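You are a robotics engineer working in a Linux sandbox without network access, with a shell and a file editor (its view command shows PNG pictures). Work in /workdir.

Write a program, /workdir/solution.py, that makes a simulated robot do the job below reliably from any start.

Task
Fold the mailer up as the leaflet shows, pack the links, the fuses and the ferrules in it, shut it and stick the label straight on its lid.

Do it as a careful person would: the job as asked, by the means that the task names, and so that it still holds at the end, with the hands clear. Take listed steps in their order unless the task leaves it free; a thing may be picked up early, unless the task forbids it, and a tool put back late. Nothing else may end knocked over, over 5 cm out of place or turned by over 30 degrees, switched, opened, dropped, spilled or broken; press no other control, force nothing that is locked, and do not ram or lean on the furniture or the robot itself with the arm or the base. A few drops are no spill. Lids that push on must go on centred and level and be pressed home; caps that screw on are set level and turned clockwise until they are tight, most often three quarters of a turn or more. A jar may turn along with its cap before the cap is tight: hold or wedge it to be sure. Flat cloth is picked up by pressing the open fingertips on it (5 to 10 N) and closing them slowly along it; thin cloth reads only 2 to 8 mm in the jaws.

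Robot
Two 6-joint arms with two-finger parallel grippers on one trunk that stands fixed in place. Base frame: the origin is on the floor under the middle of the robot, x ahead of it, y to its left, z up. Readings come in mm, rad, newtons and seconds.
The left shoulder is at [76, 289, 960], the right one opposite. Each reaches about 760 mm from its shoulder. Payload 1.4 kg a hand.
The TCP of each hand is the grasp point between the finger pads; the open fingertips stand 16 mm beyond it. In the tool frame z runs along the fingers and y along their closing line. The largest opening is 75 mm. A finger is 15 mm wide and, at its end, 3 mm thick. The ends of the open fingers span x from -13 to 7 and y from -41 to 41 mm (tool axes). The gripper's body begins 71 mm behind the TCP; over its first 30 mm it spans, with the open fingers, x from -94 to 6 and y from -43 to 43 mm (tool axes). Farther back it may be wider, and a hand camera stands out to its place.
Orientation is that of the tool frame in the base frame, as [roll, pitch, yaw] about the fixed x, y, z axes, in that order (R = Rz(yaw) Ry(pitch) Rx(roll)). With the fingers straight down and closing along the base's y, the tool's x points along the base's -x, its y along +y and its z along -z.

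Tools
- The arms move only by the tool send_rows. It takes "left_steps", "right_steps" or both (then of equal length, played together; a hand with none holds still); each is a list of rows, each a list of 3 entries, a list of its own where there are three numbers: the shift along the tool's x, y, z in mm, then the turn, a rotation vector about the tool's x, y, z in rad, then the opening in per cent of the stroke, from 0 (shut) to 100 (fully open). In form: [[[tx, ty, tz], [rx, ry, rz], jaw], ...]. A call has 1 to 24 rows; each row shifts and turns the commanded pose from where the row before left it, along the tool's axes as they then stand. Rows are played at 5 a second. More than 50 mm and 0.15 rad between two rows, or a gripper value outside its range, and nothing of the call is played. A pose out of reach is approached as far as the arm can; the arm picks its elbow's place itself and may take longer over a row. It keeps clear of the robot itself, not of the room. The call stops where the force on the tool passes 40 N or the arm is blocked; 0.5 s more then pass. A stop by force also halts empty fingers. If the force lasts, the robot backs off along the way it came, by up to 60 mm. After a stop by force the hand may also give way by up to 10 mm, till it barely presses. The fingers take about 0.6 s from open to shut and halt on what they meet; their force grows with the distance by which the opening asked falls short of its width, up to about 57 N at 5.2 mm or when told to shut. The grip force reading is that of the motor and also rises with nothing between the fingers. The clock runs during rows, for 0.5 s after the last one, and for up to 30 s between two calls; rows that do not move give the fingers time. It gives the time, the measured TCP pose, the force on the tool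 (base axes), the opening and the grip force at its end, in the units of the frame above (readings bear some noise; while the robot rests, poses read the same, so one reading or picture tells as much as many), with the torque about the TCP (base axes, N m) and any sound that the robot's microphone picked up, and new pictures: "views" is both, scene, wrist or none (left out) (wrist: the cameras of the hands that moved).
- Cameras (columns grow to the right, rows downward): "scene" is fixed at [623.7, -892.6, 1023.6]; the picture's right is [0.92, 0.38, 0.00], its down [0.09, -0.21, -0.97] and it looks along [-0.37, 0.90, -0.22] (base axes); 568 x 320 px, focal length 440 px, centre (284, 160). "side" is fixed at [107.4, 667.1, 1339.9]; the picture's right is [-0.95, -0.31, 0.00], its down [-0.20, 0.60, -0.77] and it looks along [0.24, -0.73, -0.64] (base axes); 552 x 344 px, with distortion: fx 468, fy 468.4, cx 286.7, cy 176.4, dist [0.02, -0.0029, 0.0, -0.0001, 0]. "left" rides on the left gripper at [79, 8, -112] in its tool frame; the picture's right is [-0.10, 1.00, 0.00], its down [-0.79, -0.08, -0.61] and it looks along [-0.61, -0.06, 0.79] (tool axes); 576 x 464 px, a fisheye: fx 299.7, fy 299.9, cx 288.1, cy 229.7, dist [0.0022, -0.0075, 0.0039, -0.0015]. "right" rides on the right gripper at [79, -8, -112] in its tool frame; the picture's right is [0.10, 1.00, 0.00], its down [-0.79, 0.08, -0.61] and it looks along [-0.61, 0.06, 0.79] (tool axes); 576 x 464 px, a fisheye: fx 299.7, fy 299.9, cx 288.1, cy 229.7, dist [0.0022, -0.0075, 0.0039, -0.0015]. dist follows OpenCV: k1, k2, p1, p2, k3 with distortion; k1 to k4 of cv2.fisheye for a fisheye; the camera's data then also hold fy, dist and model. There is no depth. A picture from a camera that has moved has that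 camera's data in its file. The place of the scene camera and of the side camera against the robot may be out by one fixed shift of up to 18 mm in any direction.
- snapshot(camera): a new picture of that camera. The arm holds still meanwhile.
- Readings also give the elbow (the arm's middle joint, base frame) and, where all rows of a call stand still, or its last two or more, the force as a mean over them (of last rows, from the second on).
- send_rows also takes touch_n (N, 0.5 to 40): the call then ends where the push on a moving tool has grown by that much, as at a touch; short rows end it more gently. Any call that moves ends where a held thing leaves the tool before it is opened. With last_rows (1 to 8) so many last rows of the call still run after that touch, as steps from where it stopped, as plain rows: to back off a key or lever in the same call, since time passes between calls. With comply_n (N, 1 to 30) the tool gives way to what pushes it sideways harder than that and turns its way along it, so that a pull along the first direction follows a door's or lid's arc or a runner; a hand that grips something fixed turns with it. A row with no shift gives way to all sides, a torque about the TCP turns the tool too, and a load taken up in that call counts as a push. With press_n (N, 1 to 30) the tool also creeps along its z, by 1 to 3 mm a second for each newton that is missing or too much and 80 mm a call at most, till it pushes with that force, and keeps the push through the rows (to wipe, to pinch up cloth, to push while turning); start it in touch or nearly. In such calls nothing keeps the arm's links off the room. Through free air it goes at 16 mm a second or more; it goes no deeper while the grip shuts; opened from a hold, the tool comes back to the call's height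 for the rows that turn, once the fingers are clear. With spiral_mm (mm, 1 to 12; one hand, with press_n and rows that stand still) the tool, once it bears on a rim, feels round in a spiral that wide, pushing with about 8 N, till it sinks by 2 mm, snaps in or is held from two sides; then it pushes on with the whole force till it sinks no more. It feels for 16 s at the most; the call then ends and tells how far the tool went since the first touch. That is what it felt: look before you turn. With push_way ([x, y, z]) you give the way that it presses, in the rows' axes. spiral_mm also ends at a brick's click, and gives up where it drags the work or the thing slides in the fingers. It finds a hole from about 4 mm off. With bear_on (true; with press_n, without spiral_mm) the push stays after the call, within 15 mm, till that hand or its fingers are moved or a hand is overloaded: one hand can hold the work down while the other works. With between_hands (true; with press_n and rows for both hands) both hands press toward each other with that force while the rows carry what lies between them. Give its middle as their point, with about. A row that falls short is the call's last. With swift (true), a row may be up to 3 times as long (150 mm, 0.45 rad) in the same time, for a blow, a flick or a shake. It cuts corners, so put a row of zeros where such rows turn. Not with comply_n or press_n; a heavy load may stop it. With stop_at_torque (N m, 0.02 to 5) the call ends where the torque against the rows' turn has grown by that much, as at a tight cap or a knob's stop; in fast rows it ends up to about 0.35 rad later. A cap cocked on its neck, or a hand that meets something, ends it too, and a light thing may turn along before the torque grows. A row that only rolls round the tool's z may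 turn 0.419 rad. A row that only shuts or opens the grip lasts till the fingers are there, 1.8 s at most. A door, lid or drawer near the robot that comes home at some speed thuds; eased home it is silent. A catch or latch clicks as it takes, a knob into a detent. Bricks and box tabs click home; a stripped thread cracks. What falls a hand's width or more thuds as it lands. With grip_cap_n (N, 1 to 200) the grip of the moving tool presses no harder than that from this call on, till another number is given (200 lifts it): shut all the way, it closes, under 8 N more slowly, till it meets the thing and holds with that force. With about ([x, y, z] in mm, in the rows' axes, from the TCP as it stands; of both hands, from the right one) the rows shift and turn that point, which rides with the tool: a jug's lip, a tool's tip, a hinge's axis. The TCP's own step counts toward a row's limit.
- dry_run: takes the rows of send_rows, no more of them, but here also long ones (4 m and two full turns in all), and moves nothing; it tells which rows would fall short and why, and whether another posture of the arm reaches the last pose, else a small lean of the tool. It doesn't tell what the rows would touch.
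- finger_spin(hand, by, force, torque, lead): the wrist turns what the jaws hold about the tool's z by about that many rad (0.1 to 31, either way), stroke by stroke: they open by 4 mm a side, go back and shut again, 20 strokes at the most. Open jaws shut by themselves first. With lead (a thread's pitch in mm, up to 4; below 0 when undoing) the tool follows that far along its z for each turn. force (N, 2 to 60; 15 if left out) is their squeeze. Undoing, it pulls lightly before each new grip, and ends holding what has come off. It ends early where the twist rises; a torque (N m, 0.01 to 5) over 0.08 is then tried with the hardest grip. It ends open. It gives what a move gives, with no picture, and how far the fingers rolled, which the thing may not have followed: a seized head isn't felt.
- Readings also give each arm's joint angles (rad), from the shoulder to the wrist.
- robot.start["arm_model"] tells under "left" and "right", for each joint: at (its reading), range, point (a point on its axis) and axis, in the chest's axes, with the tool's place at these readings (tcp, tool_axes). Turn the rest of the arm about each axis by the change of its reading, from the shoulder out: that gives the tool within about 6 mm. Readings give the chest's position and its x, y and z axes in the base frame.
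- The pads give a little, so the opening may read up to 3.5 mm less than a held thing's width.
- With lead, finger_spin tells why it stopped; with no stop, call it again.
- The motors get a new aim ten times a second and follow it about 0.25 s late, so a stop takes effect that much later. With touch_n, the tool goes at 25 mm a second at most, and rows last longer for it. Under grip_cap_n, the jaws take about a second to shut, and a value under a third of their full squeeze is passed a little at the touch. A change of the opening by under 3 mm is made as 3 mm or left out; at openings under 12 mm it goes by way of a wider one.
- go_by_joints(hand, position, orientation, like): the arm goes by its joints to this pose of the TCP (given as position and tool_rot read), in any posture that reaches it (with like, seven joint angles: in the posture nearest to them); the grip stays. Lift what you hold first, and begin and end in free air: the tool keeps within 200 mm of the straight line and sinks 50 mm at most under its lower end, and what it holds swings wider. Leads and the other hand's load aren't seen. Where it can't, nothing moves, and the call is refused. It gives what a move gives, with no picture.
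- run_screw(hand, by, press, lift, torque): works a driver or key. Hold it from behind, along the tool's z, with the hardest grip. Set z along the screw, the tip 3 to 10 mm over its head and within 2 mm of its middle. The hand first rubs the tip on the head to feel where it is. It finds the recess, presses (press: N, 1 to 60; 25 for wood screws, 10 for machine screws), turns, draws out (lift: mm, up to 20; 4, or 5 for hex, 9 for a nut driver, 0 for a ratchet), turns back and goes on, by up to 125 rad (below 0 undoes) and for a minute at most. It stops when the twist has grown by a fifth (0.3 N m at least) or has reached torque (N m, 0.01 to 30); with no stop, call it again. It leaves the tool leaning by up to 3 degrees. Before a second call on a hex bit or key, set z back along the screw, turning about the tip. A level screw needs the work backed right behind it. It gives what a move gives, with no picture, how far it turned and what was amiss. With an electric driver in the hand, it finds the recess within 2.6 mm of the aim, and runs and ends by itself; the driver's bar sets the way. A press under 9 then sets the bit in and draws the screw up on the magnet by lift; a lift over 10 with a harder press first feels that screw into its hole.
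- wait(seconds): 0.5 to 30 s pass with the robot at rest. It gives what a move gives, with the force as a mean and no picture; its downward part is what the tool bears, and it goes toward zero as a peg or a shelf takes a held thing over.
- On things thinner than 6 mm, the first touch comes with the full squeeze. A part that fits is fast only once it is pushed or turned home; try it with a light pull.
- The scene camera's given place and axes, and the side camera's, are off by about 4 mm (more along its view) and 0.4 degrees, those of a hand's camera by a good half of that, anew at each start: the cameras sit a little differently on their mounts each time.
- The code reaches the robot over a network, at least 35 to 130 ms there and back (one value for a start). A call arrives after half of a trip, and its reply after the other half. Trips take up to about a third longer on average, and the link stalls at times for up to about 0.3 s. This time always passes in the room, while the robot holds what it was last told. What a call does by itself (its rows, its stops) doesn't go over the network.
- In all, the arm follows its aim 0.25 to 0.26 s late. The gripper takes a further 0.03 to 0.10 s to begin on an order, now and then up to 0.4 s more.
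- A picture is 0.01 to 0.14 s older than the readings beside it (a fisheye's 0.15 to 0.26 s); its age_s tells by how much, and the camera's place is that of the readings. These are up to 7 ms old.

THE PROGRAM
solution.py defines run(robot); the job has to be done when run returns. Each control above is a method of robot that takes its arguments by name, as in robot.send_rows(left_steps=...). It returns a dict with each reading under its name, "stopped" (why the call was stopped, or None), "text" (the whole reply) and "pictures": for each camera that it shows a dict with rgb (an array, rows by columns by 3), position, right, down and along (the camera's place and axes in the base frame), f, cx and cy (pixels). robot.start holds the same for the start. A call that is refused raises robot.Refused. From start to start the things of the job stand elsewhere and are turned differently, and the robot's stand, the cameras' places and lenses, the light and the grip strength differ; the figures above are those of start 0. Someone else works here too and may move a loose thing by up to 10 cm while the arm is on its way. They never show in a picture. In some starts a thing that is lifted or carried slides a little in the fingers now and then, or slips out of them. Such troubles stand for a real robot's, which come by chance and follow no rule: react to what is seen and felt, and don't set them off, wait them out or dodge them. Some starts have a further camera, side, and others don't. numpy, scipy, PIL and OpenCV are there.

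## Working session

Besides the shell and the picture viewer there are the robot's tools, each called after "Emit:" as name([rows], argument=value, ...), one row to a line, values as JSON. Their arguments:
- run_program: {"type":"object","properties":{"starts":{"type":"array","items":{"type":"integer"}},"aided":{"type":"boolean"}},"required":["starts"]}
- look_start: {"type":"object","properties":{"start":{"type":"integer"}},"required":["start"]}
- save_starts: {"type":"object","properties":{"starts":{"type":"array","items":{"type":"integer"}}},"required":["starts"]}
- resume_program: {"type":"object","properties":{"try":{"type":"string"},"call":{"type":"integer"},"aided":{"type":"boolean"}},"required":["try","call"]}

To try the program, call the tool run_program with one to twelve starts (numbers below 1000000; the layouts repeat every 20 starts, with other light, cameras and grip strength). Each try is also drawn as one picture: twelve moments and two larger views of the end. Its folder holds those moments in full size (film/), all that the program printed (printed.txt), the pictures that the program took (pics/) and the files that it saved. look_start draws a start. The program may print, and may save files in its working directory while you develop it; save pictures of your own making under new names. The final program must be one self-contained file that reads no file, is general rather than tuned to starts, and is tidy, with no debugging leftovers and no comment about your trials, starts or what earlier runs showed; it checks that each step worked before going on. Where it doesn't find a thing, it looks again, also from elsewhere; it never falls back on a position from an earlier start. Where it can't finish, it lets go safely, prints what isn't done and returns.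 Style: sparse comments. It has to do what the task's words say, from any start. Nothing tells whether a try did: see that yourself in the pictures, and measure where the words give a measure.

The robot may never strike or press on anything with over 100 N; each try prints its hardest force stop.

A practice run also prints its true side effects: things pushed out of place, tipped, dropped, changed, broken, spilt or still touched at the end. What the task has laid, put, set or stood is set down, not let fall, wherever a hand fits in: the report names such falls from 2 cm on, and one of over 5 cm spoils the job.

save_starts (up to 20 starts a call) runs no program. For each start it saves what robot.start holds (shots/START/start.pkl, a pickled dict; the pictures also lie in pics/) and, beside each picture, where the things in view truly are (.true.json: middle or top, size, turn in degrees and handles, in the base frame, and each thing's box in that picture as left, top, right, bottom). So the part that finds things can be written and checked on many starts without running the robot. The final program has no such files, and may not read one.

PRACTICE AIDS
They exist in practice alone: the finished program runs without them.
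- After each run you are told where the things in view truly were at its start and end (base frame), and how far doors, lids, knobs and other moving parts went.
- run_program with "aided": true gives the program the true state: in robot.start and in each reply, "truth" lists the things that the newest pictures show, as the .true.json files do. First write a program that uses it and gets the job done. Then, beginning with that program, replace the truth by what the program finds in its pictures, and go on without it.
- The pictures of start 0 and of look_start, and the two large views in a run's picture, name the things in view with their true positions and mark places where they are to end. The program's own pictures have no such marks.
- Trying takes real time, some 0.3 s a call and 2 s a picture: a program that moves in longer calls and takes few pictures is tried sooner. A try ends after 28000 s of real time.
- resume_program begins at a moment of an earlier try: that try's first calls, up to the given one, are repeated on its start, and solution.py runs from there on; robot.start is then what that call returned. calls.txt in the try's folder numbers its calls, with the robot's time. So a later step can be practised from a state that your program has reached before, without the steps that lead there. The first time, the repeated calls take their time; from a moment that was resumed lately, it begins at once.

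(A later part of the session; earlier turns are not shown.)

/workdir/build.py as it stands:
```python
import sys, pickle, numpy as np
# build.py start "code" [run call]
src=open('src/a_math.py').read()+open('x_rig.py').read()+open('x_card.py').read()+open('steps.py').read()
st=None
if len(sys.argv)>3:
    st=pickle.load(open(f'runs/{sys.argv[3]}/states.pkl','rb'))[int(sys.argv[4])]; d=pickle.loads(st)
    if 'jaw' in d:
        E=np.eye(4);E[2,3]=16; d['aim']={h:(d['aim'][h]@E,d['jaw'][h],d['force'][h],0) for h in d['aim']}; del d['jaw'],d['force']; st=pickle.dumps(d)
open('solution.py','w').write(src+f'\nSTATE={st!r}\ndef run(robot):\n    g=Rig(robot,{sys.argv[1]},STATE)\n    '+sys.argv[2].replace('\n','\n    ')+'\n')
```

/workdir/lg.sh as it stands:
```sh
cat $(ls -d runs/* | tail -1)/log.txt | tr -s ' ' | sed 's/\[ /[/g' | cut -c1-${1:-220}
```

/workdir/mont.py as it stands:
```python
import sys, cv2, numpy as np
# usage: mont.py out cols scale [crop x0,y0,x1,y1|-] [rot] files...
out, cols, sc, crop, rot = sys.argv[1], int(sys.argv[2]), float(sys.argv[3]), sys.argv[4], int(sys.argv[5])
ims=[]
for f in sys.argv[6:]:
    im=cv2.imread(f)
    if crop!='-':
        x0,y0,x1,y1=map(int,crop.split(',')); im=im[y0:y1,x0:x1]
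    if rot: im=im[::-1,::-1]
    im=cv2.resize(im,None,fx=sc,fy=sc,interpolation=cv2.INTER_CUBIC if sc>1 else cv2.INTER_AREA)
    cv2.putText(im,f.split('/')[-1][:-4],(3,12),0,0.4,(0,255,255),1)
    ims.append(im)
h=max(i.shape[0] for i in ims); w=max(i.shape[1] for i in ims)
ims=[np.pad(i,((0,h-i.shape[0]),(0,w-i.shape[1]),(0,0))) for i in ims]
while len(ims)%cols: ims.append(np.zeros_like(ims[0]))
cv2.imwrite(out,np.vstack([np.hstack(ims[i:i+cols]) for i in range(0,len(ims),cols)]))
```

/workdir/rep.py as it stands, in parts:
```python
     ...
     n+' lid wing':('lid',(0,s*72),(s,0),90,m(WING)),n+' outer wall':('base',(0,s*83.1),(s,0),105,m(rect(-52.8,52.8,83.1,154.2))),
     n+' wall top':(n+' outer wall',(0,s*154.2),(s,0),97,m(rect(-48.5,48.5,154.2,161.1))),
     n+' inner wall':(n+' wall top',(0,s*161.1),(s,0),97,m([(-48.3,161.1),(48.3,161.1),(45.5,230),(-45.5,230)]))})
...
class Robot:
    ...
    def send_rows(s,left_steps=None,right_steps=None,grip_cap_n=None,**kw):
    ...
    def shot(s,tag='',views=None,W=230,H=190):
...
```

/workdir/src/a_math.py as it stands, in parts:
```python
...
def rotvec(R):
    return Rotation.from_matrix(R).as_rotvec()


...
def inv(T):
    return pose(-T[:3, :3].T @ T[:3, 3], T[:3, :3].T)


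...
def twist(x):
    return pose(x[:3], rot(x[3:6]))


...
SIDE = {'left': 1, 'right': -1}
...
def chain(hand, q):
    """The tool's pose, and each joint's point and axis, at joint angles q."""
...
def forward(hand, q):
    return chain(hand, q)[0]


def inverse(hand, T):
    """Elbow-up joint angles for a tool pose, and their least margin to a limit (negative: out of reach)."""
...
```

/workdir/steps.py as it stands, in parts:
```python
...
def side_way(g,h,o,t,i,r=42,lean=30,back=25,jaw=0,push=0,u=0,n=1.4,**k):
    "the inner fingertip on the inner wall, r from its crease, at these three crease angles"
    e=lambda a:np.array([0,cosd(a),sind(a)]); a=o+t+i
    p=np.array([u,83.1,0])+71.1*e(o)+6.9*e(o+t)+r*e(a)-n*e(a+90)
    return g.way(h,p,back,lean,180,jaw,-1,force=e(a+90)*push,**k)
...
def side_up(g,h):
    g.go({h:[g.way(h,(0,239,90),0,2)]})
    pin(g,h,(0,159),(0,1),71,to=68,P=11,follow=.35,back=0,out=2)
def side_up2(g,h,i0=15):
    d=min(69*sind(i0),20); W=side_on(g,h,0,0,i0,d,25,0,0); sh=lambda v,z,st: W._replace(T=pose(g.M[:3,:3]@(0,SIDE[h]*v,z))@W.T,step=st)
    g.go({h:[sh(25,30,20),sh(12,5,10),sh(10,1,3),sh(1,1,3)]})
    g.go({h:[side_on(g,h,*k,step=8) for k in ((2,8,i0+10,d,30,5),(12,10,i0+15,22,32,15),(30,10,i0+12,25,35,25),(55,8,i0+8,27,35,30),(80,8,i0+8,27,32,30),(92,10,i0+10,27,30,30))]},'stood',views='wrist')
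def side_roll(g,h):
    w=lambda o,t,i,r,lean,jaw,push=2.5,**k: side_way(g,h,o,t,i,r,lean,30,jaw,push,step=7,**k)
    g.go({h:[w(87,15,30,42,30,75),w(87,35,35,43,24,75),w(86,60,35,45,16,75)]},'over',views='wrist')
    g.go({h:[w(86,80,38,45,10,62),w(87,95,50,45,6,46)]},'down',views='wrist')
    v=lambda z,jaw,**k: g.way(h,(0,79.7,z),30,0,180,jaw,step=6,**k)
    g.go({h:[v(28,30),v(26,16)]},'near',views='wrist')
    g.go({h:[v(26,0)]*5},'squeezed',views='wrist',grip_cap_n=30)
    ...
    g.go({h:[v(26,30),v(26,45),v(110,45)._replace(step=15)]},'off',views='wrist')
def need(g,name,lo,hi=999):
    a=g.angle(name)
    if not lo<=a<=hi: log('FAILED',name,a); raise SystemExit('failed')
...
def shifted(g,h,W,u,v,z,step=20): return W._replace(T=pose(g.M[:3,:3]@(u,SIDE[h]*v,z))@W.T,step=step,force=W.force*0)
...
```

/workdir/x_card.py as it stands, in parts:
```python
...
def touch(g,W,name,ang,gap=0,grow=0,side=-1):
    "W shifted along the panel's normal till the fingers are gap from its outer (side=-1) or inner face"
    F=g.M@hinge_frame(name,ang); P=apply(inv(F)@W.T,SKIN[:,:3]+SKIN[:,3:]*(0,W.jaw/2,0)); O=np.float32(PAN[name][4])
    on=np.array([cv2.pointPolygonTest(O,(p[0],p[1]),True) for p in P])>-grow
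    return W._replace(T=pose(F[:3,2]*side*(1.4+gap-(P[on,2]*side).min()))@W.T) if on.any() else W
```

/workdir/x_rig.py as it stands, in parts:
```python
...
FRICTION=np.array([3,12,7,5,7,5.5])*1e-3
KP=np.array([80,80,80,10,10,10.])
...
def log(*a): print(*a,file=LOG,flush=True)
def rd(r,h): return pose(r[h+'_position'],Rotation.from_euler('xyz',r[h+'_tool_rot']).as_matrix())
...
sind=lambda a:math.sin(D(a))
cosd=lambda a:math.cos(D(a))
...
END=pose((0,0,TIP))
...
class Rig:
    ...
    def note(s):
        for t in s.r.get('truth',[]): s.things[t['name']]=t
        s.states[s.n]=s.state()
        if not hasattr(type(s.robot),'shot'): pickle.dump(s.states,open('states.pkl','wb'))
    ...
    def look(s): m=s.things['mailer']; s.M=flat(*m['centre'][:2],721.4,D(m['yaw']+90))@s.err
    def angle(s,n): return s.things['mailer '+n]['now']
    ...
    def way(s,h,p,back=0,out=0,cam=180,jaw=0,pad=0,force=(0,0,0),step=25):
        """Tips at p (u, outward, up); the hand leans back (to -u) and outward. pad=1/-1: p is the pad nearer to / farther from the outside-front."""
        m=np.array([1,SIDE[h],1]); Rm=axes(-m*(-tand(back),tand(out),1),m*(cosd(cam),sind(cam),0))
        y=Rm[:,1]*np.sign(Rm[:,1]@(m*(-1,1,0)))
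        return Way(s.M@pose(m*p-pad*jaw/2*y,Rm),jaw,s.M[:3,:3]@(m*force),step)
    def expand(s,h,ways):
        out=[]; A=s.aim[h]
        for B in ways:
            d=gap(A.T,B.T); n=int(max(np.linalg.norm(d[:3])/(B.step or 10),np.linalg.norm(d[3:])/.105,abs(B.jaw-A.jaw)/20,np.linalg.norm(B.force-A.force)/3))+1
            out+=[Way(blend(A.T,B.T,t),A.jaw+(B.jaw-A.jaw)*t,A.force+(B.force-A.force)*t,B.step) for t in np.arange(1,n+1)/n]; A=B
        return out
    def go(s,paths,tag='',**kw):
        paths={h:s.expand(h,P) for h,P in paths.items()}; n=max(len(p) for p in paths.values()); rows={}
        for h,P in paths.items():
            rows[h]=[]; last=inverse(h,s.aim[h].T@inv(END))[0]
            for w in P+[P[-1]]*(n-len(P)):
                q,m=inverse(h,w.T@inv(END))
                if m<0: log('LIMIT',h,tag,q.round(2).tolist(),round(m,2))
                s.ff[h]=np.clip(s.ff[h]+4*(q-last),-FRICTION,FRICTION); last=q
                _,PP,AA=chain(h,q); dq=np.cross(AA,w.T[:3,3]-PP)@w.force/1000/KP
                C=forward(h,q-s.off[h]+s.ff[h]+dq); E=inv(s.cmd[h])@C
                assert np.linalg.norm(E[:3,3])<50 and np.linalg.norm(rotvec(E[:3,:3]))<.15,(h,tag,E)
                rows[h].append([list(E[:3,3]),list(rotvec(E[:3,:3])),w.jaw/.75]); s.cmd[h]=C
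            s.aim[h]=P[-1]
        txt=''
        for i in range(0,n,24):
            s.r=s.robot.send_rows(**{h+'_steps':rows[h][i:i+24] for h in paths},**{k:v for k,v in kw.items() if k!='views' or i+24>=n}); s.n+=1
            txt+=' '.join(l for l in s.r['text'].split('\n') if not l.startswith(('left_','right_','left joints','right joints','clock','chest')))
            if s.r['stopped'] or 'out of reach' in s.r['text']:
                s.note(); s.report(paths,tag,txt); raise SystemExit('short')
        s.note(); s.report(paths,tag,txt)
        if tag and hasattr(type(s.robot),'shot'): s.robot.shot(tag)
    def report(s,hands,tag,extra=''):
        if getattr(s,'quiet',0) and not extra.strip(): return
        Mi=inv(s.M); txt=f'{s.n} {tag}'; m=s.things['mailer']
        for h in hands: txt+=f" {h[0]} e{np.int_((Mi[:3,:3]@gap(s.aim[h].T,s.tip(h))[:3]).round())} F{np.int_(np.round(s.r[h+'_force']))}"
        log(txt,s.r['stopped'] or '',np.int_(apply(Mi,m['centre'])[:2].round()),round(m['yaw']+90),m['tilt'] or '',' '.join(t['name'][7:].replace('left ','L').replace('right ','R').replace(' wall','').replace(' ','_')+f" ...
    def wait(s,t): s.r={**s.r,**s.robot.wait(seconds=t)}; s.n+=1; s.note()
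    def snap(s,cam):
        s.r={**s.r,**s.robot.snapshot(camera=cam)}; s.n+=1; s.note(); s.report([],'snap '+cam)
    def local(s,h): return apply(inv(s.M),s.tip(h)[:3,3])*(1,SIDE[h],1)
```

```bash
cd /workdir && python3 - <<'E'
s=open('x_rig.py').read(); i=s.index('    def go(s'); j=s.index('    def report')
s=s[:i]+'''    def go(s,paths,tag='',**kw):
        paths={h:s.expand(h,P) for h,P in paths.items()}; n=max(len(p) for p in paths.values()); txt=''; i=0
        paths={h:P+[P[-1]]*(n-len(P)) for h,P in paths.items()}
        while i<n:
            rows={}
            for h,P in paths.items():
                rows[h]=[]; last=inverse(h,s.aim[h].T@inv(END))[0]
                for w in P[i:i+24]:
                    q,m=inverse(h,w.T@inv(END))
                    if m<0: log('LIMIT',h,tag,q.round(2).tolist(),round(m,2))
                    s.ff[h]=np.clip(s.ff[h]+4*(q-last),-FRICTION,FRICTION); last=q
                    _,PP,AA=chain(h,q); dq=np.cross(AA,w.T[:3,3]-PP)@w.force/1000/KP
                    E=inv(s.cmd[h])@forward(h,q-s.off[h]+s.ff[h]+dq); x=np.r_[E[:3,3],rotvec(E[:3,:3])]
                    x/=max(1,np.linalg.norm(x[:3])/49,np.linalg.norm(x[3:])/.148)
                    rows[h].append([list(x[:3]),list(x[3:]),w.jaw/.75]); s.cmd[h]=s.cmd[h]@twist(x)
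            s.r=s.robot.send_rows(**{h+'_steps':rows[h] for h in paths},**{k:v for k,v in kw.items() if k!='views' or i+24>=n}); s.n+=1
            txt+=' '.join(l for l in s.r['text'].split('\\n') if not l.startswith(('left_','right_','left joints','right joints','clock','chest','stopped')))
            why=s.r['stopped'] or ''; i+=int(why.split('row ')[1].split()[0]) if 'held thing' in why else 24
            for h,P in paths.items():
                s.aim[h]=P[min(i,n)-1]
                if why: s.cmd[h]=rd(s.r,h)
            if 'held thing' in why: txt+=' LEFT'; s.r['stopped']=None
            elif why or 'out of reach' in s.r['text']:
                s.note(); s.report(paths,tag,txt); raise SystemExit('short')
            s.note()
        s.report(paths,tag,txt)
        if tag and hasattr(type(s.robot),'shot'): s.robot.shot(tag)
'''+s[j:]
open('x_rig.py','w').write(s)
s=open('steps.py').read(); i=s.index('def side_roll'); j=s.index('def need')
s=s[:i]+'''def side_w(g,h,a,r,lean,jaw,push=2.5,**k): return side_way(g,h,90,40,a-130,r,lean,30,jaw,push,step=7,**k)
def side_v(g,h,z,jaw,back=30,**k): return g.way(h,(0,79.7,z),back,0,180,jaw,**{'step':6,**k})
def side_down(g,h):
    g.go({h:[side_w(g,h,205,45,10,62),side_w(g,h,232,45,6,46)]},'down',views='wrist')
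    g.go({h:[side_v(g,h,28,30),side_v(g,h,26,16)]},'near',views='wrist')
    g.go({h:[side_v(g,h,26,0)]*5},'squeezed',views='wrist',grip_cap_n=30)
def side_off(g,h): g.go({h:[side_v(g,h,26,30),side_v(g,h,26,45),side_v(g,h,110,45,step=15)]},'off',views='wrist')
'''+s[j:]
open('steps.py','w').write(s)
E
python3 build.py 16 "g.look(); side_down(g,R); log(g.r['right_gripper_width']); g.snap('left')
g.go({R:[side_v(g,R,26,0)]*5},'hard',views='wrist',grip_cap_n=60); log(g.r['right_gripper_width'])
g.go({R:[side_v(g,R,26,0,force=(0,0,-28))]*4},'pushdown',views='wrist'); g.go({R:[side_v(g,R,26,0)]})
side_off(g,R); g.snap('scene')" 037_start16 68
```

```text
(no output)
```

Emit:
resume_program(try="037_start16", call=68, aided=true)

```text
start 16: the program crashed; ended at 278 s after 6 calls; force stops 0; side effects: mb box is still touched; mb box right side is still touched; mb box right inner is still touched; picture: runs/038_start16/film.png
truly, at the start (base frame, mm): mailer middle [324.0, 10.0, 721.0], turned -87.0 degrees; links middle [565.0, -179.0, 737.0], turned -4.0 degrees; mailer inside top [328.0, 10.0, 723.0], turned -87.0 degrees; fuses middle [560.0, -257.0, 737.0], turned -4.0 degrees; ferrules middle [554.0, -334.0, 737.0], turned -4.0 degrees; label middle [441.0, 424.0, 795.0], turned -91.0 degrees; mailer left outer wall middle [318.0, 129.0, 721.0], turned to -0.0 degrees (shut 90.0, open 0.0); mailer left wall top middle [316.0, 168.0, 721.0], turned to -0.0 degrees (shut 90.0, open 0.0); mailer left back ear middle [404.0, 117.0, 721.0], turned to 0.0 degrees (shut 90.0, open 0.0); mailer left front ear middle [233.0, 109.0, 721.0], turned to -0.0 degrees (shut 90.0, open 0.0); mailer left inner wall middle [314.0, 206.0, 721.0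], turned to -0.0 degrees (shut 90.0, open 0.0); mailer back wall middle [411.0, 15.0, 721.0], turned to -0.0 degrees (shut 90.0, open 0.0); mailer front wall middle [237.0, 6.0, 721.0], turned to 0.0 degrees (shut 90.0, open 0.0); mailer left lid wing middle [491.0, 117.0, 721.0], turned to 0.0 degrees (shut 90.0, open 0.0); mailer lid middle [496.0, 19.0, 721.0], turned to -0.0 degrees (shut 90.0, open 0.0); mailer right outer wall middle [330.0, -109.0, 721.0], turned to -0.0 degrees (shut 90.0, open 0.0)
truly, at the end (base frame, mm): mailer middle [375.0, 9.0, 721.0], turned -91.0 degrees; links middle [565.0, -179.0, 737.0], turned -4.0 degrees; mailer inside top [379.0, 9.0, 723.0], turned -91.0 degrees; fuses middle [560.0, -257.0, 737.0], turned -4.0 degrees; ferrules middle [554.0, -334.0, 737.0], turned -4.0 degrees; label middle [441.0, 424.0, 795.0], turned -91.0 degrees; mailer right inner wall middle [374.0, -68.0, 761.0], turned to 120.9 degrees (shut 90.0, open 0.0); mailer right outer wall middle [374.0, -75.0, 757.0], turned to 90.3 degrees (shut 90.0, open 0.0); mailer right wall top middle [374.0, -71.0, 794.0], turned to 58.7 degrees (shut 90.0, open 0.0); mailer right front ear middle [334.0, -71.0, 761.0], turned to 89.9 degrees (shut 90.0, open 0.0); mailer left outer wall middle [376.0, 128.0, 722.0], turned to 0.1 degrees (shut 90.0, open 0.0); mailer right back ear middle [420.0, -72.0, 762.0], turned to 89.9 degrees (shut 90.0, open 0.0); mailer left front ear middle [314.0, 112.0, 754.0], turned to -1.1 degrees (shut 90.0, open 0.0); mailer left back ear middle [443.0, 110.0, 752.0], turned to -1.1 degrees (shut 90.0, open 0.0); mailer left wall top middle [377.0, 166.0, 722.0], turned to 0.5 degrees (shut 90.0, open 0.0); mailer front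 wall middle [313.0, 9.0, 755.0], turned to 72.7 degrees (shut 90.0, open 0.0)
truly, parts that move: mailer left outer wall turns from 90 (shut) to 0 (open) degrees: -0 at the start, -0 to 0.1 on the way, 0.1 at the end; mailer left wall top turns from 90 (shut) to 0 (open) degrees: -0 at the start, -0 to 0.5 on the way, 0.5 at the end; mailer left back ear turns from 90 (shut) to 0 (open) degrees: 0 at the start, -1.1 to 0 on the way, -1.1 at the end; mailer left front ear turns from 90 (shut) to 0 (open) degrees: -0 at the start, -1.1 to -0 on the way, -1.1 at the end; mailer left inner wall turns from 90 (shut) to 0 (open) degrees: -0 at the start, -0 to 0.1 on the way, 0.1 at the end; mailer back wall turns from 90 (shut) to 0 (open) degrees: -0 at the start, -0 to 63 on the way, 63 at the end; mailer front wall turns from 90 (shut) to 0 (open) degrees: 0 at the start, 0 to 81.8 on the way, 72.7 at the end; mailer left lid wing turns from 90 (shut) to 0 (open) degrees: 0 at the start, 0 to 26.8 on the way, 26.8 at the end
short
```

```bash
cd /workdir && ./lg.sh 220; ls runs/038_start16/pics
```

```text
69 down r e[2 8 12] F[-4 -1 10] [0 0] -1 front=73 Rback_ear=92 Rfront_ear=102 Rinner=120 Router=90 Rwall_top=2 
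70 near r e[4 3 6] F[0 -1 0] [1 0] -1 front=73 Rback_ear=90 Rfront_ear=90 Rinner=120 Router=90 Rwall_top=50 LEFT
71 squeezed r e[4 -1 5] F[-1 -1 4] [1 1] -1 front=73 Rback_ear=90 Rfront_ear=90 Rinner=122 Router=90 Rwall_top=57 
8.4
72 snap left [1 1] -1 front=73 Rback_ear=90 Rfront_ear=90 Rinner=122 Router=90 Rwall_top=57 
73 hard r e[4 -1 5] F[-2 -2 5] [1 1] -1 front=73 Rback_ear=90 Rfront_ear=90 Rinner=122 Router=90 Rwall_top=58 
8.4
74 pushdown r e[-2 -5 -1] F[-1 -2 24] [1 1] -1 front=73 Rback_ear=90 Rfront_ear=90 Rinner=121 Router=90 Rwall_top=59 right hand out of reach, approached as far as the arm can: row 9 (row 9: the arm would meet the robot's
101_right.json
101_right.png
102_right.json
102_right.png
103_right.json
103_right.png
104_right.json
104_right.png
105_left.json
105_left.png
106_right.json
106_right.png
107_right.json
107_right.png
```

```bash
cd /workdir/runs/038_start16 && python3 ../../mont.py ../../v/a.png 3 0.85 - 0 pics/101_right.png pics/103_right.png pics/105_left.png; tail -c 300 log.txt
```

```text
Rinner=122 Router=90 Rwall_top=58 
8.4
74 pushdown r e[-2 -5 -1] F[-1 -2 24]  [1 1] -1  front=73 Rback_ear=90 Rfront_ear=90 Rinner=121 Router=90 Rwall_top=59 right hand out of reach, approached as far as the arm can: row 9 (row 9: the arm would meet the robot's body; short by 13.0 mm and 0.035 rad)
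```

View /workdir/v/a.png

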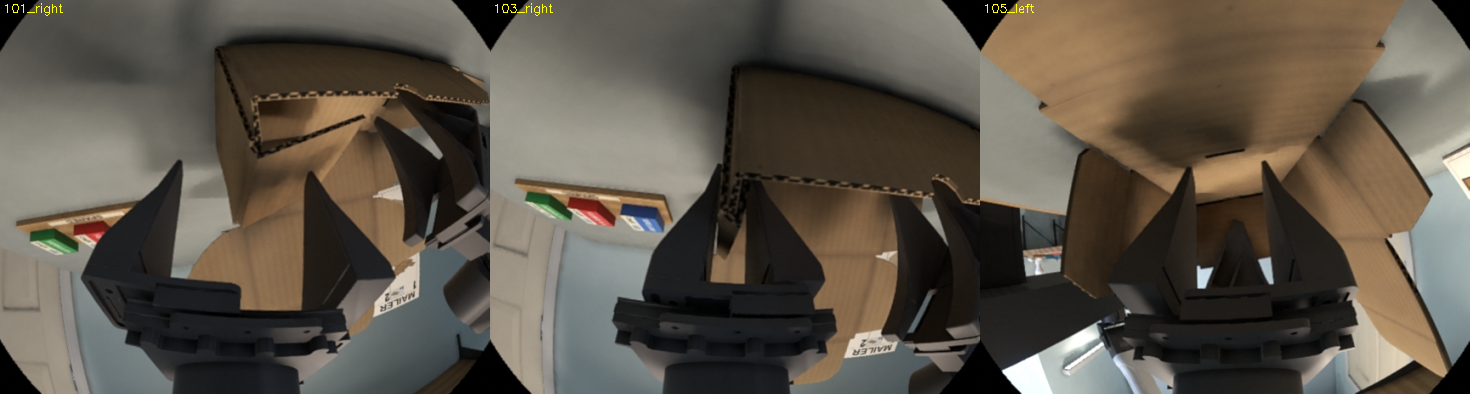

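```bash
cd /workdir
sed -i "s/n+' wall top':(n+' outer wall',(0,s\*154.2),(s,0),97/n+' wall top':(n+' outer wall',(0,s*154.2),(s,0),108/" rep.py && cat >> steps.py <<'E'
def side_stroke(g,h):
    def w(o,t,i,r,lean,jaw,f=1,drag=.7,st=5):
        W=side_way(g,h,o,t,i,r,lean,30,jaw,step=st); a=o+t+i; F=f*112/(r+5); m=np.array([1,SIDE[h],1])
        return W._replace(force=g.M[:3,:3]@(m*(0,-sind(a)+drag*cosd(a),cosd(a)+drag*sind(a)))*F)
    g.go({h:[w(86,8,40,30,22,75,.5,-.5),w(87,8,36,14,18,75,.4,-.5)]},'root',views='wrist')
    g.go({h:[w(90,15,42,14,16,75),w(90,45,40,22,10,75)]},'stroke',views='wrist')
    g.go({h:[w(90,75,40,34,6,66),w(90,90,42,44,4,54)]},'over',views='wrist')
    g.go({h:[w(90,90,58,47,2,42,1,0),side_v(g,h,28,28),side_v(g,h,26,16)]},'near',views='wrist')
    g.go({h:[side_v(g,h,26,0)]*5},'squeezed',views='wrist',grip_cap_n=30)
E
python3 d.py "
r,g=begin('e1'); r.views=((200,35),); g.quiet=1
for n in ('right front ear','right back ear'): cheat(r,n,93)
r.peak[r.peak>140]=158
release(g,L,50); base_hold(g,L,top=50); g.look()
side_up(g,R); g.look(); side_up2(g,R,g.angle('right inner wall')+g.angle('right wall top')); g.look(); keep('stood',r,g); side_stroke(g,R); side_off(g,R)
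" | cut -c1-200 | tail -7 | sed 's/Louter.Lf0.//g;s/Llid_wing=..//'
```

```text
56 root r e[4 4 4] F[ 0 -2 7] [0 0] -1 back=64 front=73  Rback_ear=93 Rfront_ear=93 Rinner=23 Router=90 Rwall_top=16 [ Rinner/Rf0+]
57 stroke r e[ 3 15 5] F[-3 -5 5] [0 0] -1 back=64 front=73  Rback_ear=101 Rfront_ear=107 Rinner=32 Router=95 Rwall_top=40 [ Rinner/Rf0+]
58 over r e[4 4 3] F[-3 -4 5] [0 0] -1 back=64 front=72  Rback_ear=93 Rfront_ear=98 Rinner=56 Router=91 Rwall_top=74 [ Rinner/Rf0+]
59 near r e[5 3 5] F[-1 0 6] [0 0] -1 back=64 front=72  Rback_ear=90 Rfront_ear=89 Rinner=99 Router=89 Rwall_top=71 [ Rinner/Rf0+ Router/Rf0- Router/Rf1- Router/Rf2-]
60 squeezed r e[5 2 5] F[-1 0 6] [0 0] -1 back=64 front=70  Rback_ear=89 Rfront_ear=89 Rinner=98 Router=89 Rwall_top=83 [ Router/Rf0- Router/Rf1- Rinner/Rf0+ Router/Rf2- Rinner/Rf1+ Rinner
61 off r e[ 3 -2 2] F[ 1 0 -2] [0 0] -1 back=64 front=69  Rback_ear=89 Rfront_ear=89 Rinner=90 Router=89 Rwall_top=86 [ Router/Rf1- Router/Rf2- Rinner/Rf0+ Rinner/Rf1+ Rinner/Rf2+]
```

```bash
cd /workdir && python3 build.py 16 "g.look(); side_stroke(g,R); log(g.r['right_gripper_width']); side_off(g,R); g.snap('scene')" 037_start16 67
```

```text
(no output)
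```

Emit:
resume_program(try="037_start16", call=67, aided=true)

```text
start 16: the program ran to its end; ended at 279 s after 7 calls; force stops 0; side effects: mb box is still touched; picture: runs/039_start16/film.png
truly, at the start (base frame, mm): mailer middle [324.0, 10.0, 721.0], turned -87.0 degrees; links middle [565.0, -179.0, 737.0], turned -4.0 degrees; mailer inside top [328.0, 10.0, 723.0], turned -87.0 degrees; fuses middle [560.0, -257.0, 737.0], turned -4.0 degrees; ferrules middle [554.0, -334.0, 737.0], turned -4.0 degrees; label middle [441.0, 424.0, 795.0], turned -91.0 degrees; mailer left outer wall middle [318.0, 129.0, 721.0], turned to -0.0 degrees (shut 90.0, open 0.0); mailer left wall top middle [316.0, 168.0, 721.0], turned to -0.0 degrees (shut 90.0, open 0.0); mailer left back ear middle [404.0, 117.0, 721.0], turned to 0.0 degrees (shut 90.0, open 0.0); mailer left front ear middle [233.0, 109.0, 721.0], turned to -0.0 degrees (shut 90.0, open 0.0); mailer left inner wall middle [314.0, 206.0, 721.0], turned to -0.0 degrees (shut 90.0, open 0.0); mailer back wall middle [411.0, 15.0, 721.0], turned to -0.0 degrees (shut 90.0, open 0.0); mailer front wall middle [237.0, 6.0, 721.0], turned to 0.0 degrees (shut 90.0, open 0.0); mailer left lid wing middle [491.0, 117.0, 721.0], turned to 0.0 degrees (shut 90.0, open 0.0); mailer lid middle [496.0, 19.0, 721.0], turned to -0.0 degrees (shut 90.0, open 0.0); mailer right outer wall middle [330.0, -109.0, 721.0], turned to -0.0 degrees (shut 90.0, open 0.0)
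truly, at the end (base frame, mm): mailer middle [374.0, 8.0, 721.0], turned -91.0 degrees; links middle [565.0, -179.0, 737.0], turned -4.0 degrees; mailer inside top [378.0, 8.0, 723.0], turned -91.0 degrees; fuses middle [560.0, -257.0, 737.0], turned -4.0 degrees; ferrules middle [554.0, -334.0, 737.0], turned -4.0 degrees; label middle [441.0, 424.0, 795.0], turned -91.0 degrees; mailer left outer wall middle [376.0, 127.0, 722.0], turned to 0.1 degrees (shut 90.0, open 0.0); mailer right inner wall middle [373.0, -89.0, 802.0], turned to 69.2 degrees (shut 90.0, open 0.0); mailer left front ear middle [312.0, 112.0, 753.0], turned to -1.1 degrees (shut 90.0, open 0.0); mailer left back ear middle [443.0, 110.0, 752.0], turned to -1.1 degrees (shut 90.0, open 0.0); mailer right wall top middle [372.0, -118.0, 782.0], turned to 27.8 degrees (shut 90.0, open 0.0); mailer left wall top middle [377.0, 166.0, 722.0], turned to 0.5 degrees (shut 90.0, open 0.0); mailer right front ear middle [331.0, -73.0, 761.0], turned to 85.5 degrees (shut 90.0, open 0.0); mailer right outer wall middle [373.0, -97.0, 750.0], turned to 52.9 degrees (shut 90.0, open 0.0); mailer front wall middle [311.0, 9.0, 754.0], turned to 69.6 degrees (shut 90.0, open 0.0); mailer right back ear middle [420.0, -73.0, 762.0], turned to 88.5 degrees (shut 90.0, open 0.0)
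truly, parts that move: mailer left outer wall turns from 90 (shut) to 0 (open) degrees: -0 at the start, -0 to 0.1 on the way, 0.1 at the end; mailer left wall top turns from 90 (shut) to 0 (open) degrees: -0 at the start, -0 to 0.5 on the way, 0.5 at the end; mailer left back ear turns from 90 (shut) to 0 (open) degrees: 0 at the start, -1.1 to 0 on the way, -1.1 at the end; mailer left front ear turns from 90 (shut) to 0 (open) degrees: -0 at the start, -1.1 to -0 on the way, -1.1 at the end; mailer left inner wall turns from 90 (shut) to 0 (open) degrees: -0 at the start, -0 to 0.1 on the way, 0.1 at the end; mailer back wall turns from 90 (shut) to 0 (open) degrees: -0 at the start, -0 to 63 on the way, 63 at the end; mailer front wall turns from 90 (shut) to 0 (open) degrees: 0 at the start, 0 to 81.8 on the way, 69.6 at the end; mailer left lid wing turns from 90 (shut) to 0 (open) degrees: 0 at the start, 0 to 26.8 on the way, 26.8 at the end
```

```bash
cd /workdir && ./lg.sh 260
```

```text
68 root r e[-3 4 -1] F[0 0 3] [0 0] -1 front=72 Rback_ear=93 Rfront_ear=95 Rinner=39 Router=92 Rwall_top=7 
69 stroke r e[-5 11 -1] F[1 -3 3] [0 0] -1 front=71 Rback_ear=111 Rfront_ear=126 Rinner=60 Router=99 Rwall_top=20 
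70 over r e[-1 3 -4] F[-1 -1 1] [0 0] -1 front=70 Rback_ear=89 Rfront_ear=88 Rinner=113 Router=87 Rwall_top=24 
71 near r e[0 2 2] F[-2 -2 4] [0 0] -1 front=70 Rback_ear=90 Rfront_ear=90 Rinner=125 Router=90 Rwall_top=44 
72 squeezed r e[0 -2 1] F[0 -1 3] [0 0] -1 front=70 Rback_ear=90 Rfront_ear=90 Rinner=122 Router=90 Rwall_top=58 
8.4
73 off r e[-1 -1 -1] F[2 2 -1] [0 0] -1 front=70 Rback_ear=88 Rfront_ear=86 Rinner=69 Router=53 Rwall_top=28 
74 snap scene [0 0] -1 front=70 Rback_ear=88 Rfront_ear=86 Rinner=69 Router=53 Rwall_top=28 
```

```bash
cd /workdir && sed -i "s/dq=np.cross(AA,w.T\[:3,3\]-PP)/dq=np.cross(AA,apply(w.T,getattr(s,'at',{}).get(h,(0,0,0)))-PP)/" x_rig.py && cat >> steps.py <<'E'
def side_palm(g,h,forces=(12,22,32)):
    w=lambda z,jaw,F=0,**k: g.way(h,(20,79.7,z),38,0,180,jaw,force=(.2*F,0,-F),**{'step':5,**k})
    g.go({h:[side_v(g,h,26,15),w(22,15),w(11,13)]},'low',views='wrist'); g.at={h:(6,0,-87)}
    g.go({h:[w(11,0)]*5},'light',views='wrist',grip_cap_n=8)
    for F in forces: g.go({h:[w(9,0,F)]*3},f'palm{F}',views='wrist'); log(g.local(h),g.r[h+'_gripper_width'])
    g.go({h:[w(9,0,F)]*5},'both',views='wrist',grip_cap_n=40)
    g.go({h:[w(11,0),w(11,20),w(26,20)]},'eased',views='wrist'); g.at={}
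E
python3 d.py "
r,g=begin('stood'); r.views=((200,20),(270,10)); g.quiet=1; r.zoom=700
g.go({R:[side_w(g,R,150,42,26,75),side_w(g,R,181,45,16,75)]}); side_down(g,R); r.frames=[]; side_palm(g,R,(12,32))
" | cut -c1-250 | tail -9 | sed 's/Louter.Lf0.//g;s/Llid_wing=..//'
```

```text
60 low r e[1 0 0] F[1 0 3] [0 0] -1 back=64 front=69  Rback_ear=89 Rfront_ear=89 Rinner=91 Router=89 Rwall_top=87 [ Router/Rf1- Router/Rf2- Rinner/Rf0+ Rinner/Rf1+ Router/Rf3- Router/Rf4-]
61 light r e[1 0 0] F[0 0 3] [ 0 -1] -1 back=64 front=68  Rback_ear=90 Rfront_ear=90 Rinner=92 Router=89 Rwall_top=88 [ Rinner/Rf0+ Router/Rf1- Router/Rf2- Router/Rf3- Rinner/Rf1+ Rinner/Rf2+ Rinner/Rf3+ Rinner/Rf4+ Router/Rf4-]
62 palm12 r e[ 1 0 -1] F[-2 0 13] [ 0 -1] -1 back=64 front=67  Rback_ear=90 Rfront_ear=90 Rinner=90 Router=90 Rwall_top=91 [ Router/Rf1- Router/Rf2- Router/Rf3- Router/Rf4- Rinner/Rf1+ Rinner/Rf2+ Rinner/Rf3+ Rinner/Rf4+ Rinner/Rf0+ Rwall
[21.4 79.7 8.1] 9.6
63 palm32 r e[ 3 0 -1] F[-5 1 33] [ 0 -1] 0 back=64 front=67  Rback_ear=89 Rfront_ear=89 Rinner=90 Router=90 Rwall_top=91 [ Router/Rf2- Router/Rf3- Router/Rf4- Rwall_top/Rpalm Rinner/Rf1+ Rinner/Rf2+ Rinner/Rf3+ Rinner/Rf4+ Router/Rf1- Ri
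[22.7 80.1 8.1] 9.6
64 both r e[ 3 -1 -1] F[-5 0 33] [ 0 -1] 0 back=64 front=66  Rback_ear=89 Rfront_ear=89 Rinner=90 Router=90 Rwall_top=91 [ Router/Rf1- Router/Rf2- Router/Rf3- Router/Rf4- Rwall_top/Rpalm Rinner/Rf1+ Rinner/Rf2+ Rinner/Rf3+ Rinner/Rf4+ Rin
65 eased r e[ 1 -1 1] F[ 0 -1 -3] [ 0 -1] -1 back=64 front=67  Rback_ear=90 Rfront_ear=89 Rinner=90 Router=90 Rwall_top=90 [ Router/Rf1- Router/Rf2- Router/Rf3- Router/Rf4- Rwall_top/Rpalm Rinner/Rf1+ Rinner/Rf2+ Rinner/Rf3+ Rinner/Rf4+ R
```

```bash
cd /workdir && python3 build.py 16 "g.look(); side_palm(g,R); log(g.r['right_gripper_width']); side_off(g,R); g.snap('scene')" 039_start16 72
```

```text
(no output)
```

Emit:
resume_program(try="039_start16", call=72, aided=true)

```text
start 16: the program crashed; ended at 286 s after 5 calls; force stops 1, the hardest at 43 N; side effects: mb box is still touched; mb box right side is still touched; mb box right inner is still touched; mb box right roll is still touched; picture: runs/040_start16/film.png
truly, at the start (base frame, mm): mailer middle [324.0, 10.0, 721.0], turned -87.0 degrees; links middle [565.0, -179.0, 737.0], turned -4.0 degrees; mailer inside top [328.0, 10.0, 723.0], turned -87.0 degrees; fuses middle [560.0, -257.0, 737.0], turned -4.0 degrees; ferrules middle [554.0, -334.0, 737.0], turned -4.0 degrees; label middle [441.0, 424.0, 795.0], turned -91.0 degrees; mailer left outer wall middle [318.0, 129.0, 721.0], turned to -0.0 degrees (shut 90.0, open 0.0); mailer left wall top middle [316.0, 168.0, 721.0], turned to -0.0 degrees (shut 90.0, open 0.0); mailer left back ear middle [404.0, 117.0, 721.0], turned to 0.0 degrees (shut 90.0, open 0.0); mailer left front ear middle [233.0, 109.0, 721.0], turned to -0.0 degrees (shut 90.0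, open 0.0); mailer left inner wall middle [314.0, 206.0, 721.0], turned to -0.0 degrees (shut 90.0, open 0.0); mailer back wall middle [411.0, 15.0, 721.0], turned to -0.0 degrees (shut 90.0, open 0.0); mailer front wall middle [237.0, 6.0, 721.0], turned to 0.0 degrees (shut 90.0, open 0.0); mailer left lid wing middle [491.0, 117.0, 721.0], turned to 0.0 degrees (shut 90.0, open 0.0); mailer lid middle [496.0, 19.0, 721.0], turned to -0.0 degrees (shut 90.0, open 0.0); mailer right outer wall middle [330.0, -109.0, 721.0], turned to -0.0 degrees (shut 90.0, open 0.0)
truly, at the end (base frame, mm): mailer middle [376.0, 10.0, 722.0], turned -90.0 degrees; links middle [565.0, -179.0, 737.0], turned -4.0 degrees; mailer inside top [380.0, 10.0, 724.0], turned -90.0 degrees; fuses middle [560.0, -257.0, 737.0], turned -4.0 degrees; ferrules middle [554.0, -334.0, 737.0], turned -4.0 degrees; label middle [441.0, 424.0, 795.0], turned -91.0 degrees; mailer right outer wall middle [375.0, -73.0, 758.0], turned to 90.1 degrees (shut 90.0, open 0.0); mailer right inner wall middle [375.0, -67.0, 760.0], turned to 105.5 degrees (shut 90.0, open 0.0); mailer right front ear middle [333.0, -70.0, 762.0], turned to 89.7 degrees (shut 90.0, open 0.0); mailer right wall top middle [375.0, -70.0, 794.0], turned to 74.7 degrees (shut 90.0, open 0.0); mailer right back ear middle [421.0, -71.0, 763.0], turned to 89.7 degrees (shut 90.0, open 0.0); mailer left outer wall middle [377.0, 129.0, 722.0], turned to 0.2 degrees (shut 90.0, open 0.0); mailer left front ear middle [313.0, 113.0, 753.0], turned to -1.1 degrees (shut 90.0, open 0.0); mailer left back ear middle [444.0, 112.0, 752.0], turned to -1.1 degrees (shut 90.0, open 0.0); mailer left wall top middle [377.0, 167.0, 722.0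], turned to 0.5 degrees (shut 90.0, open 0.0); mailer front wall middle [312.0, 10.0, 755.0], turned to 69.4 degrees (shut 90.0, open 0.0)
truly, parts that move: mailer left outer wall turns from 90 (shut) to 0 (open) degrees: -0 at the start, -0 to 0.2 on the way, 0.2 at the end; mailer left wall top turns from 90 (shut) to 0 (open) degrees: -0 at the start, -0 to 0.5 on the way, 0.5 at the end; mailer left back ear turns from 90 (shut) to 0 (open) degrees: 0 at the start, -1.1 to 0 on the way, -1.1 at the end; mailer left front ear turns from 90 (shut) to 0 (open) degrees: -0 at the start, -1.1 to -0 on the way, -1.1 at the end; mailer left inner wall turns from 90 (shut) to 0 (open) degrees: -0 at the start, -0 to -0 on the way, -0 at the end; mailer back wall turns from 90 (shut) to 0 (open) degrees: -0 at the start, -0 to -0 on the way, -0 at the end; mailer front wall turns from 90 (shut) to 0 (open) degrees: 0 at the start, 0 to 72.5 on the way, 69.4 at the end; mailer left lid wing turns from 90 (shut) to 0 (open) degrees: 0 at the start, 0 to 0 on the way, 0 at the end
short
```

```bash
cd /workdir && ./lg.sh 260
```

```text
73 low r e[-9 -1 6] F[-6 -2 12] [1 0] -1 front=70 Rback_ear=90 Rfront_ear=90 Rinner=116 Router=90 Rwall_top=61 
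74 light r e[-8 -2 6] F[-6 -3 12] [1 0] -1 front=70 Rback_ear=90 Rfront_ear=90 Rinner=113 Router=90 Rwall_top=67 
75 palm12 r e[-8 -3 7] F[-8 -1 24] [1 0] -1 front=70 Rback_ear=90 Rfront_ear=90 Rinner=110 Router=90 Rwall_top=70 
[11.7 82.9 15.8] 9.1
76 palm22 r e[-10 -5 2] F[-10 -1 30] [1 0] -1 front=70 Rback_ear=90 Rfront_ear=90 Rinner=106 Router=90 Rwall_top=74 
[10.3 85.2 11.4] 9.1
77 palm32 r e[-6 -1 9] F[0 0 2] stopped in row 5 (right hand): the force on the tool passed its limit at 43 N (the readings are from after the stop); the commanded pose is now the measured one [2 2] 0 front=69 Rback_ear=90 Rfront_ear=90 Rinner=106 Router=90 Rw
```

```bash
cd /workdir/runs/037_start16 && ls pics | grep png | tr '\n' ' '; cd ../040_start16; ls pics | grep png | tr '\n' ' '; cd ../037_start16; python3 ../../mont.py ../../v/a.png 3 0.85 - 0 $(ls pics/*right.png | sed -n '3,5p')
```

```text
079_right.png 082_right.png 085_right.png 093_right.png 094_left.png 094_right.png 098_right.png 099_right.png 100_right.png 106_right.png 107_right.png 108_right.png 110_right.png 111_right.png 112_right.png 
```

View /workdir/v/a.png

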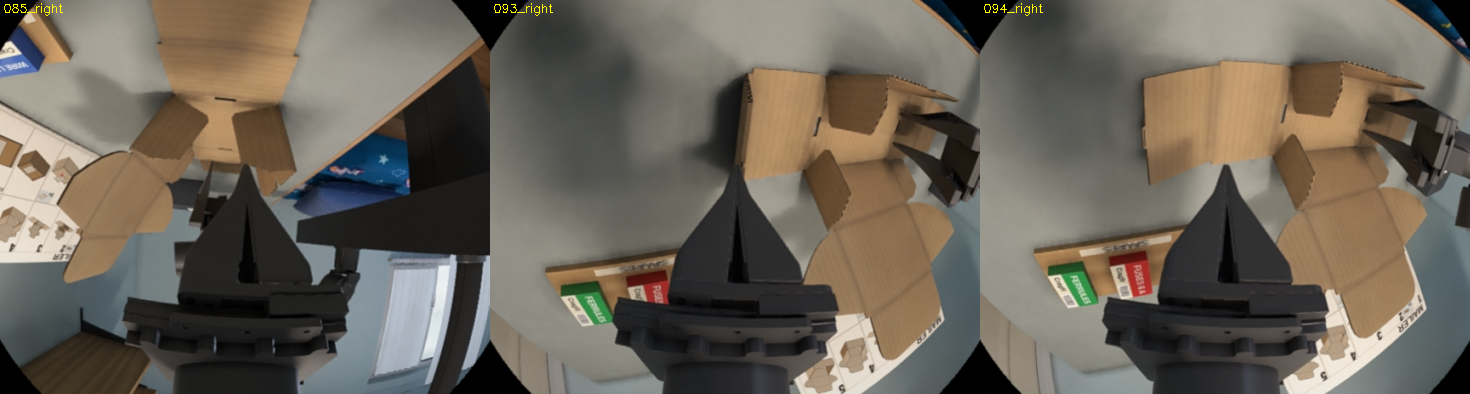

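```bash
cd /workdir
cat >> steps.py <<'E'
def nudge(g,h,w,top=95):
    wall='front wall' if w<0 else 'back wall'; a0=g.angle(wall)
    def at(a,f=0,gap=0,grow=0):
        s,v=(112,112) if w>0 else (48,55); t=np.array([-w*sind(a),0,cosd(a)])
        W=g.way(h,(w*(51.5+s*cosd(a)),v,s*sind(a)),*((0,58,180) if w>0 else (20,30,90)),force=t*f,step=10)
        return touch(g,W,h+' lid wing' if w>0 else wall,{wall:a},gap,grow)
    W=at(a0,0,10,8); A=lambda W: [shifted(g,h,W,0,50,20)] if w>0 else [shifted(g,h,W,0,20,60)]
    g.go({h:A(W)+[W,at(a0),at(85,.5+(w<0)*.5),at(top,.7+(w<0)*.9)]},'nudged',views='wrist')
    W=at(76,0,10,8); g.go({h:[at(85),W]+A(W)},'off',views='wrist')
def side_palm(g,h,forces=(10,20)):
    w=lambda z,jaw,F=0,**k: g.way(h,(20,79.7,z),38,0,180,jaw,force=(.2*F,0,-F),**{'step':5,**k})
    g.go({h:[side_v(g,h,30,15),w(28,15),w(23,13)]},'low',views='wrist'); g.at={h:(6,0,-80)}
    g.go({h:[w(23,0)]*5},'light',views='wrist',grip_cap_n=8)
    for F in forces: g.go({h:[w(16,0,F)]*3},f'palm{F}',views='wrist'); log(g.local(h),g.r[h+'_gripper_width'])
    g.go({h:[w(16,0,F)]*5},'both',views='wrist',grip_cap_n=40)
    g.go({h:[w(19,0),w(19,20),w(28,20)]},'eased',views='wrist'); g.at={}
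def side_all(g,h):
    side_up(g,h); g.look(); i0=g.angle(h+' inner wall')+g.angle(h+' wall top'); assert i0>8; side_up2(g,h,i0); g.look(); need(g,h+' outer wall',60)
    g.go({h:[side_w(g,h,150,42,26,75),side_w(g,h,181,45,16,75)]},'over',views='wrist'); side_down(g,h); side_palm(g,h); side_off(g,h)
E
python3 d.py "
r,g=begin('e1'); r.views=((200,35),); g.quiet=1
for n in ('right front ear','right back ear'): cheat(r,n,93)
nudge(g,R,1); g.go({R:[g.way(R,(0,150,140),15,30,135)]}); nudge(g,R,-1)
" | cut -c1-200 | tail -7 | sed 's/Louter.Lf0.//g;s/Llid_wing=..//'
```

```text
47 nudged r e[ 5 -2 -2] F[ 8 -2 -2] [-1 0] -2 back=88 front=73 Rback_ear=93 Rfront_ear=93 Rlid_wing=8 [  Rlid_wing/Rf0+][Rlid_wing/Rf0+   Llid_w
48 off r e[ 1 -2 1] F[-4 1 -1] [-1 0] -2 back=78 front=73  Rback_ear=93 Rfront_ear=93 [Llid_wing/Lf4+ Rlid_wing/Rf0+   Rlid_wing/Rf0- Llid_wing/Lf3+]
49 r e[0 1 1] F[5 1 0] [-1 0] -2 back=78 front=73  Rback_ear=93 Rfront_ear=93 [ ]
50 nudged r e[-1 0 -1] F[-6 -2 3] [0 0] -1 back=78 front=92  Rback_ear=93 Rfront_ear=93 [  front/Rf0-]
51 off r e[1 1 2] F[ 0 2 -3] [0 0] -1 back=78 front=78  Rback_ear=93 Rfront_ear=93 [front/Rf0-  ]
```

```bash
cd /workdir && python3 build.py 16 "g.look(); g.quiet=1; nudge(g,R,1); g.go({R:[g.way(R,(0,150,140),15,30,135)]}); nudge(g,R,-1)
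release(g,L,50); base_hold(g,L,top=50); g.quiet=0; side_all(g,R); g.snap('scene')" 037_start16 57
```

```text
(no output)
```

Emit:
resume_program(try="037_start16", call=57, aided=true)

```text
start 16: the program ran to its end; ended at 309 s after 28 calls; force stops 0; side effects: mb box is still touched; picture: runs/041_start16/film.png
truly, at the start (base frame, mm): mailer middle [324.0, 10.0, 721.0], turned -87.0 degrees; links middle [565.0, -179.0, 737.0], turned -4.0 degrees; mailer inside top [328.0, 10.0, 723.0], turned -87.0 degrees; fuses middle [560.0, -257.0, 737.0], turned -4.0 degrees; ferrules middle [554.0, -334.0, 737.0], turned -4.0 degrees; label middle [441.0, 424.0, 795.0], turned -91.0 degrees; mailer left outer wall middle [318.0, 129.0, 721.0], turned to -0.0 degrees (shut 90.0, open 0.0); mailer left wall top middle [316.0, 168.0, 721.0], turned to -0.0 degrees (shut 90.0, open 0.0); mailer left back ear middle [404.0, 117.0, 721.0], turned to 0.0 degrees (shut 90.0, open 0.0); mailer left front ear middle [233.0, 109.0, 721.0], turned to -0.0 degrees (shut 90.0, open 0.0); mailer left inner wall middle [314.0, 206.0, 721.0], turned to -0.0 degrees (shut 90.0, open 0.0); mailer back wall middle [411.0, 15.0, 721.0], turned to -0.0 degrees (shut 90.0, open 0.0); mailer front wall middle [237.0, 6.0, 721.0], turned to 0.0 degrees (shut 90.0, open 0.0); mailer left lid wing middle [491.0, 117.0, 721.0], turned to 0.0 degrees (shut 90.0, open 0.0); mailer lid middle [496.0, 19.0, 721.0], turned to -0.0 degrees (shut 90.0, open 0.0); mailer right outer wall middle [330.0, -109.0, 721.0], turned to -0.0 degrees (shut 90.0, open 0.0)
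truly, at the end (base frame, mm): mailer middle [377.0, 7.0, 721.0], turned -90.0 degrees; links middle [565.0, -179.0, 737.0], turned -4.0 degrees; mailer inside top [381.0, 7.0, 723.0], turned -90.0 degrees; fuses middle [560.0, -257.0, 737.0], turned -4.0 degrees; ferrules middle [554.0, -334.0, 737.0], turned -4.0 degrees; label middle [441.0, 424.0, 795.0], turned -91.0 degrees; mailer left outer wall middle [378.0, 126.0, 722.0], turned to 0.3 degrees (shut 90.0, open 0.0); mailer right inner wall middle [377.0, -88.0, 795.0], turned to 72.9 degrees (shut 90.0, open 0.0); mailer left front ear middle [321.0, 110.0, 755.0], turned to -1.1 degrees (shut 90.0, open 0.0); mailer left back ear middle [436.0, 109.0, 755.0], turned to -1.1 degrees (shut 90.0, open 0.0); mailer right wall top middle [376.0, -121.0, 781.0], turned to 36.6 degrees (shut 90.0, open 0.0); mailer left wall top middle [378.0, 165.0, 722.0], turned to 0.5 degrees (shut 90.0, open 0.0); mailer right front ear middle [343.0, -73.0, 758.0], turned to 89.5 degrees (shut 90.0, open 0.0); mailer right lid wing middle [449.0, -91.0, 840.0], turned to 1.4 degrees (shut 90.0, open 0.0); mailer front wall middle [321.0, 7.0, 756.0], turned to 81.9 degrees (shut 90.0, open 0.0); mailer back wall middle [435.0, 7.0, 757.0], turned to 79.6 degrees (shut 90.0, open 0.0)
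truly, parts that move: mailer left outer wall turns from 90 (shut) to 0 (open) degrees: -0 at the start, -0 to 0.3 on the way, 0.3 at the end; mailer left wall top turns from 90 (shut) to 0 (open) degrees: -0 at the start, -0 to 0.5 on the way, 0.5 at the end; mailer left back ear turns from 90 (shut) to 0 (open) degrees: 0 at the start, -1.1 to 0 on the way, -1.1 at the end; mailer left front ear turns from 90 (shut) to 0 (open) degrees: -0 at the start, -1.1 to -0 on the way, -1.1 at the end; mailer left inner wall turns from 90 (shut) to 0 (open) degrees: -0 at the start, -0 to 0.1 on the way, 0.1 at the end; mailer back wall turns from 90 (shut) to 0 (open) degrees: -0 at the start, -0 to 79.7 on the way, 79.6 at the end; mailer front wall turns from 90 (shut) to 0 (open) degrees: 0 at the start, 0 to 92.9 on the way, 81.9 at the end; mailer left lid wing turns from 90 (shut) to 0 (open) degrees: 0 at the start, 0 to 26.8 on the way, 14.8 at the end
```

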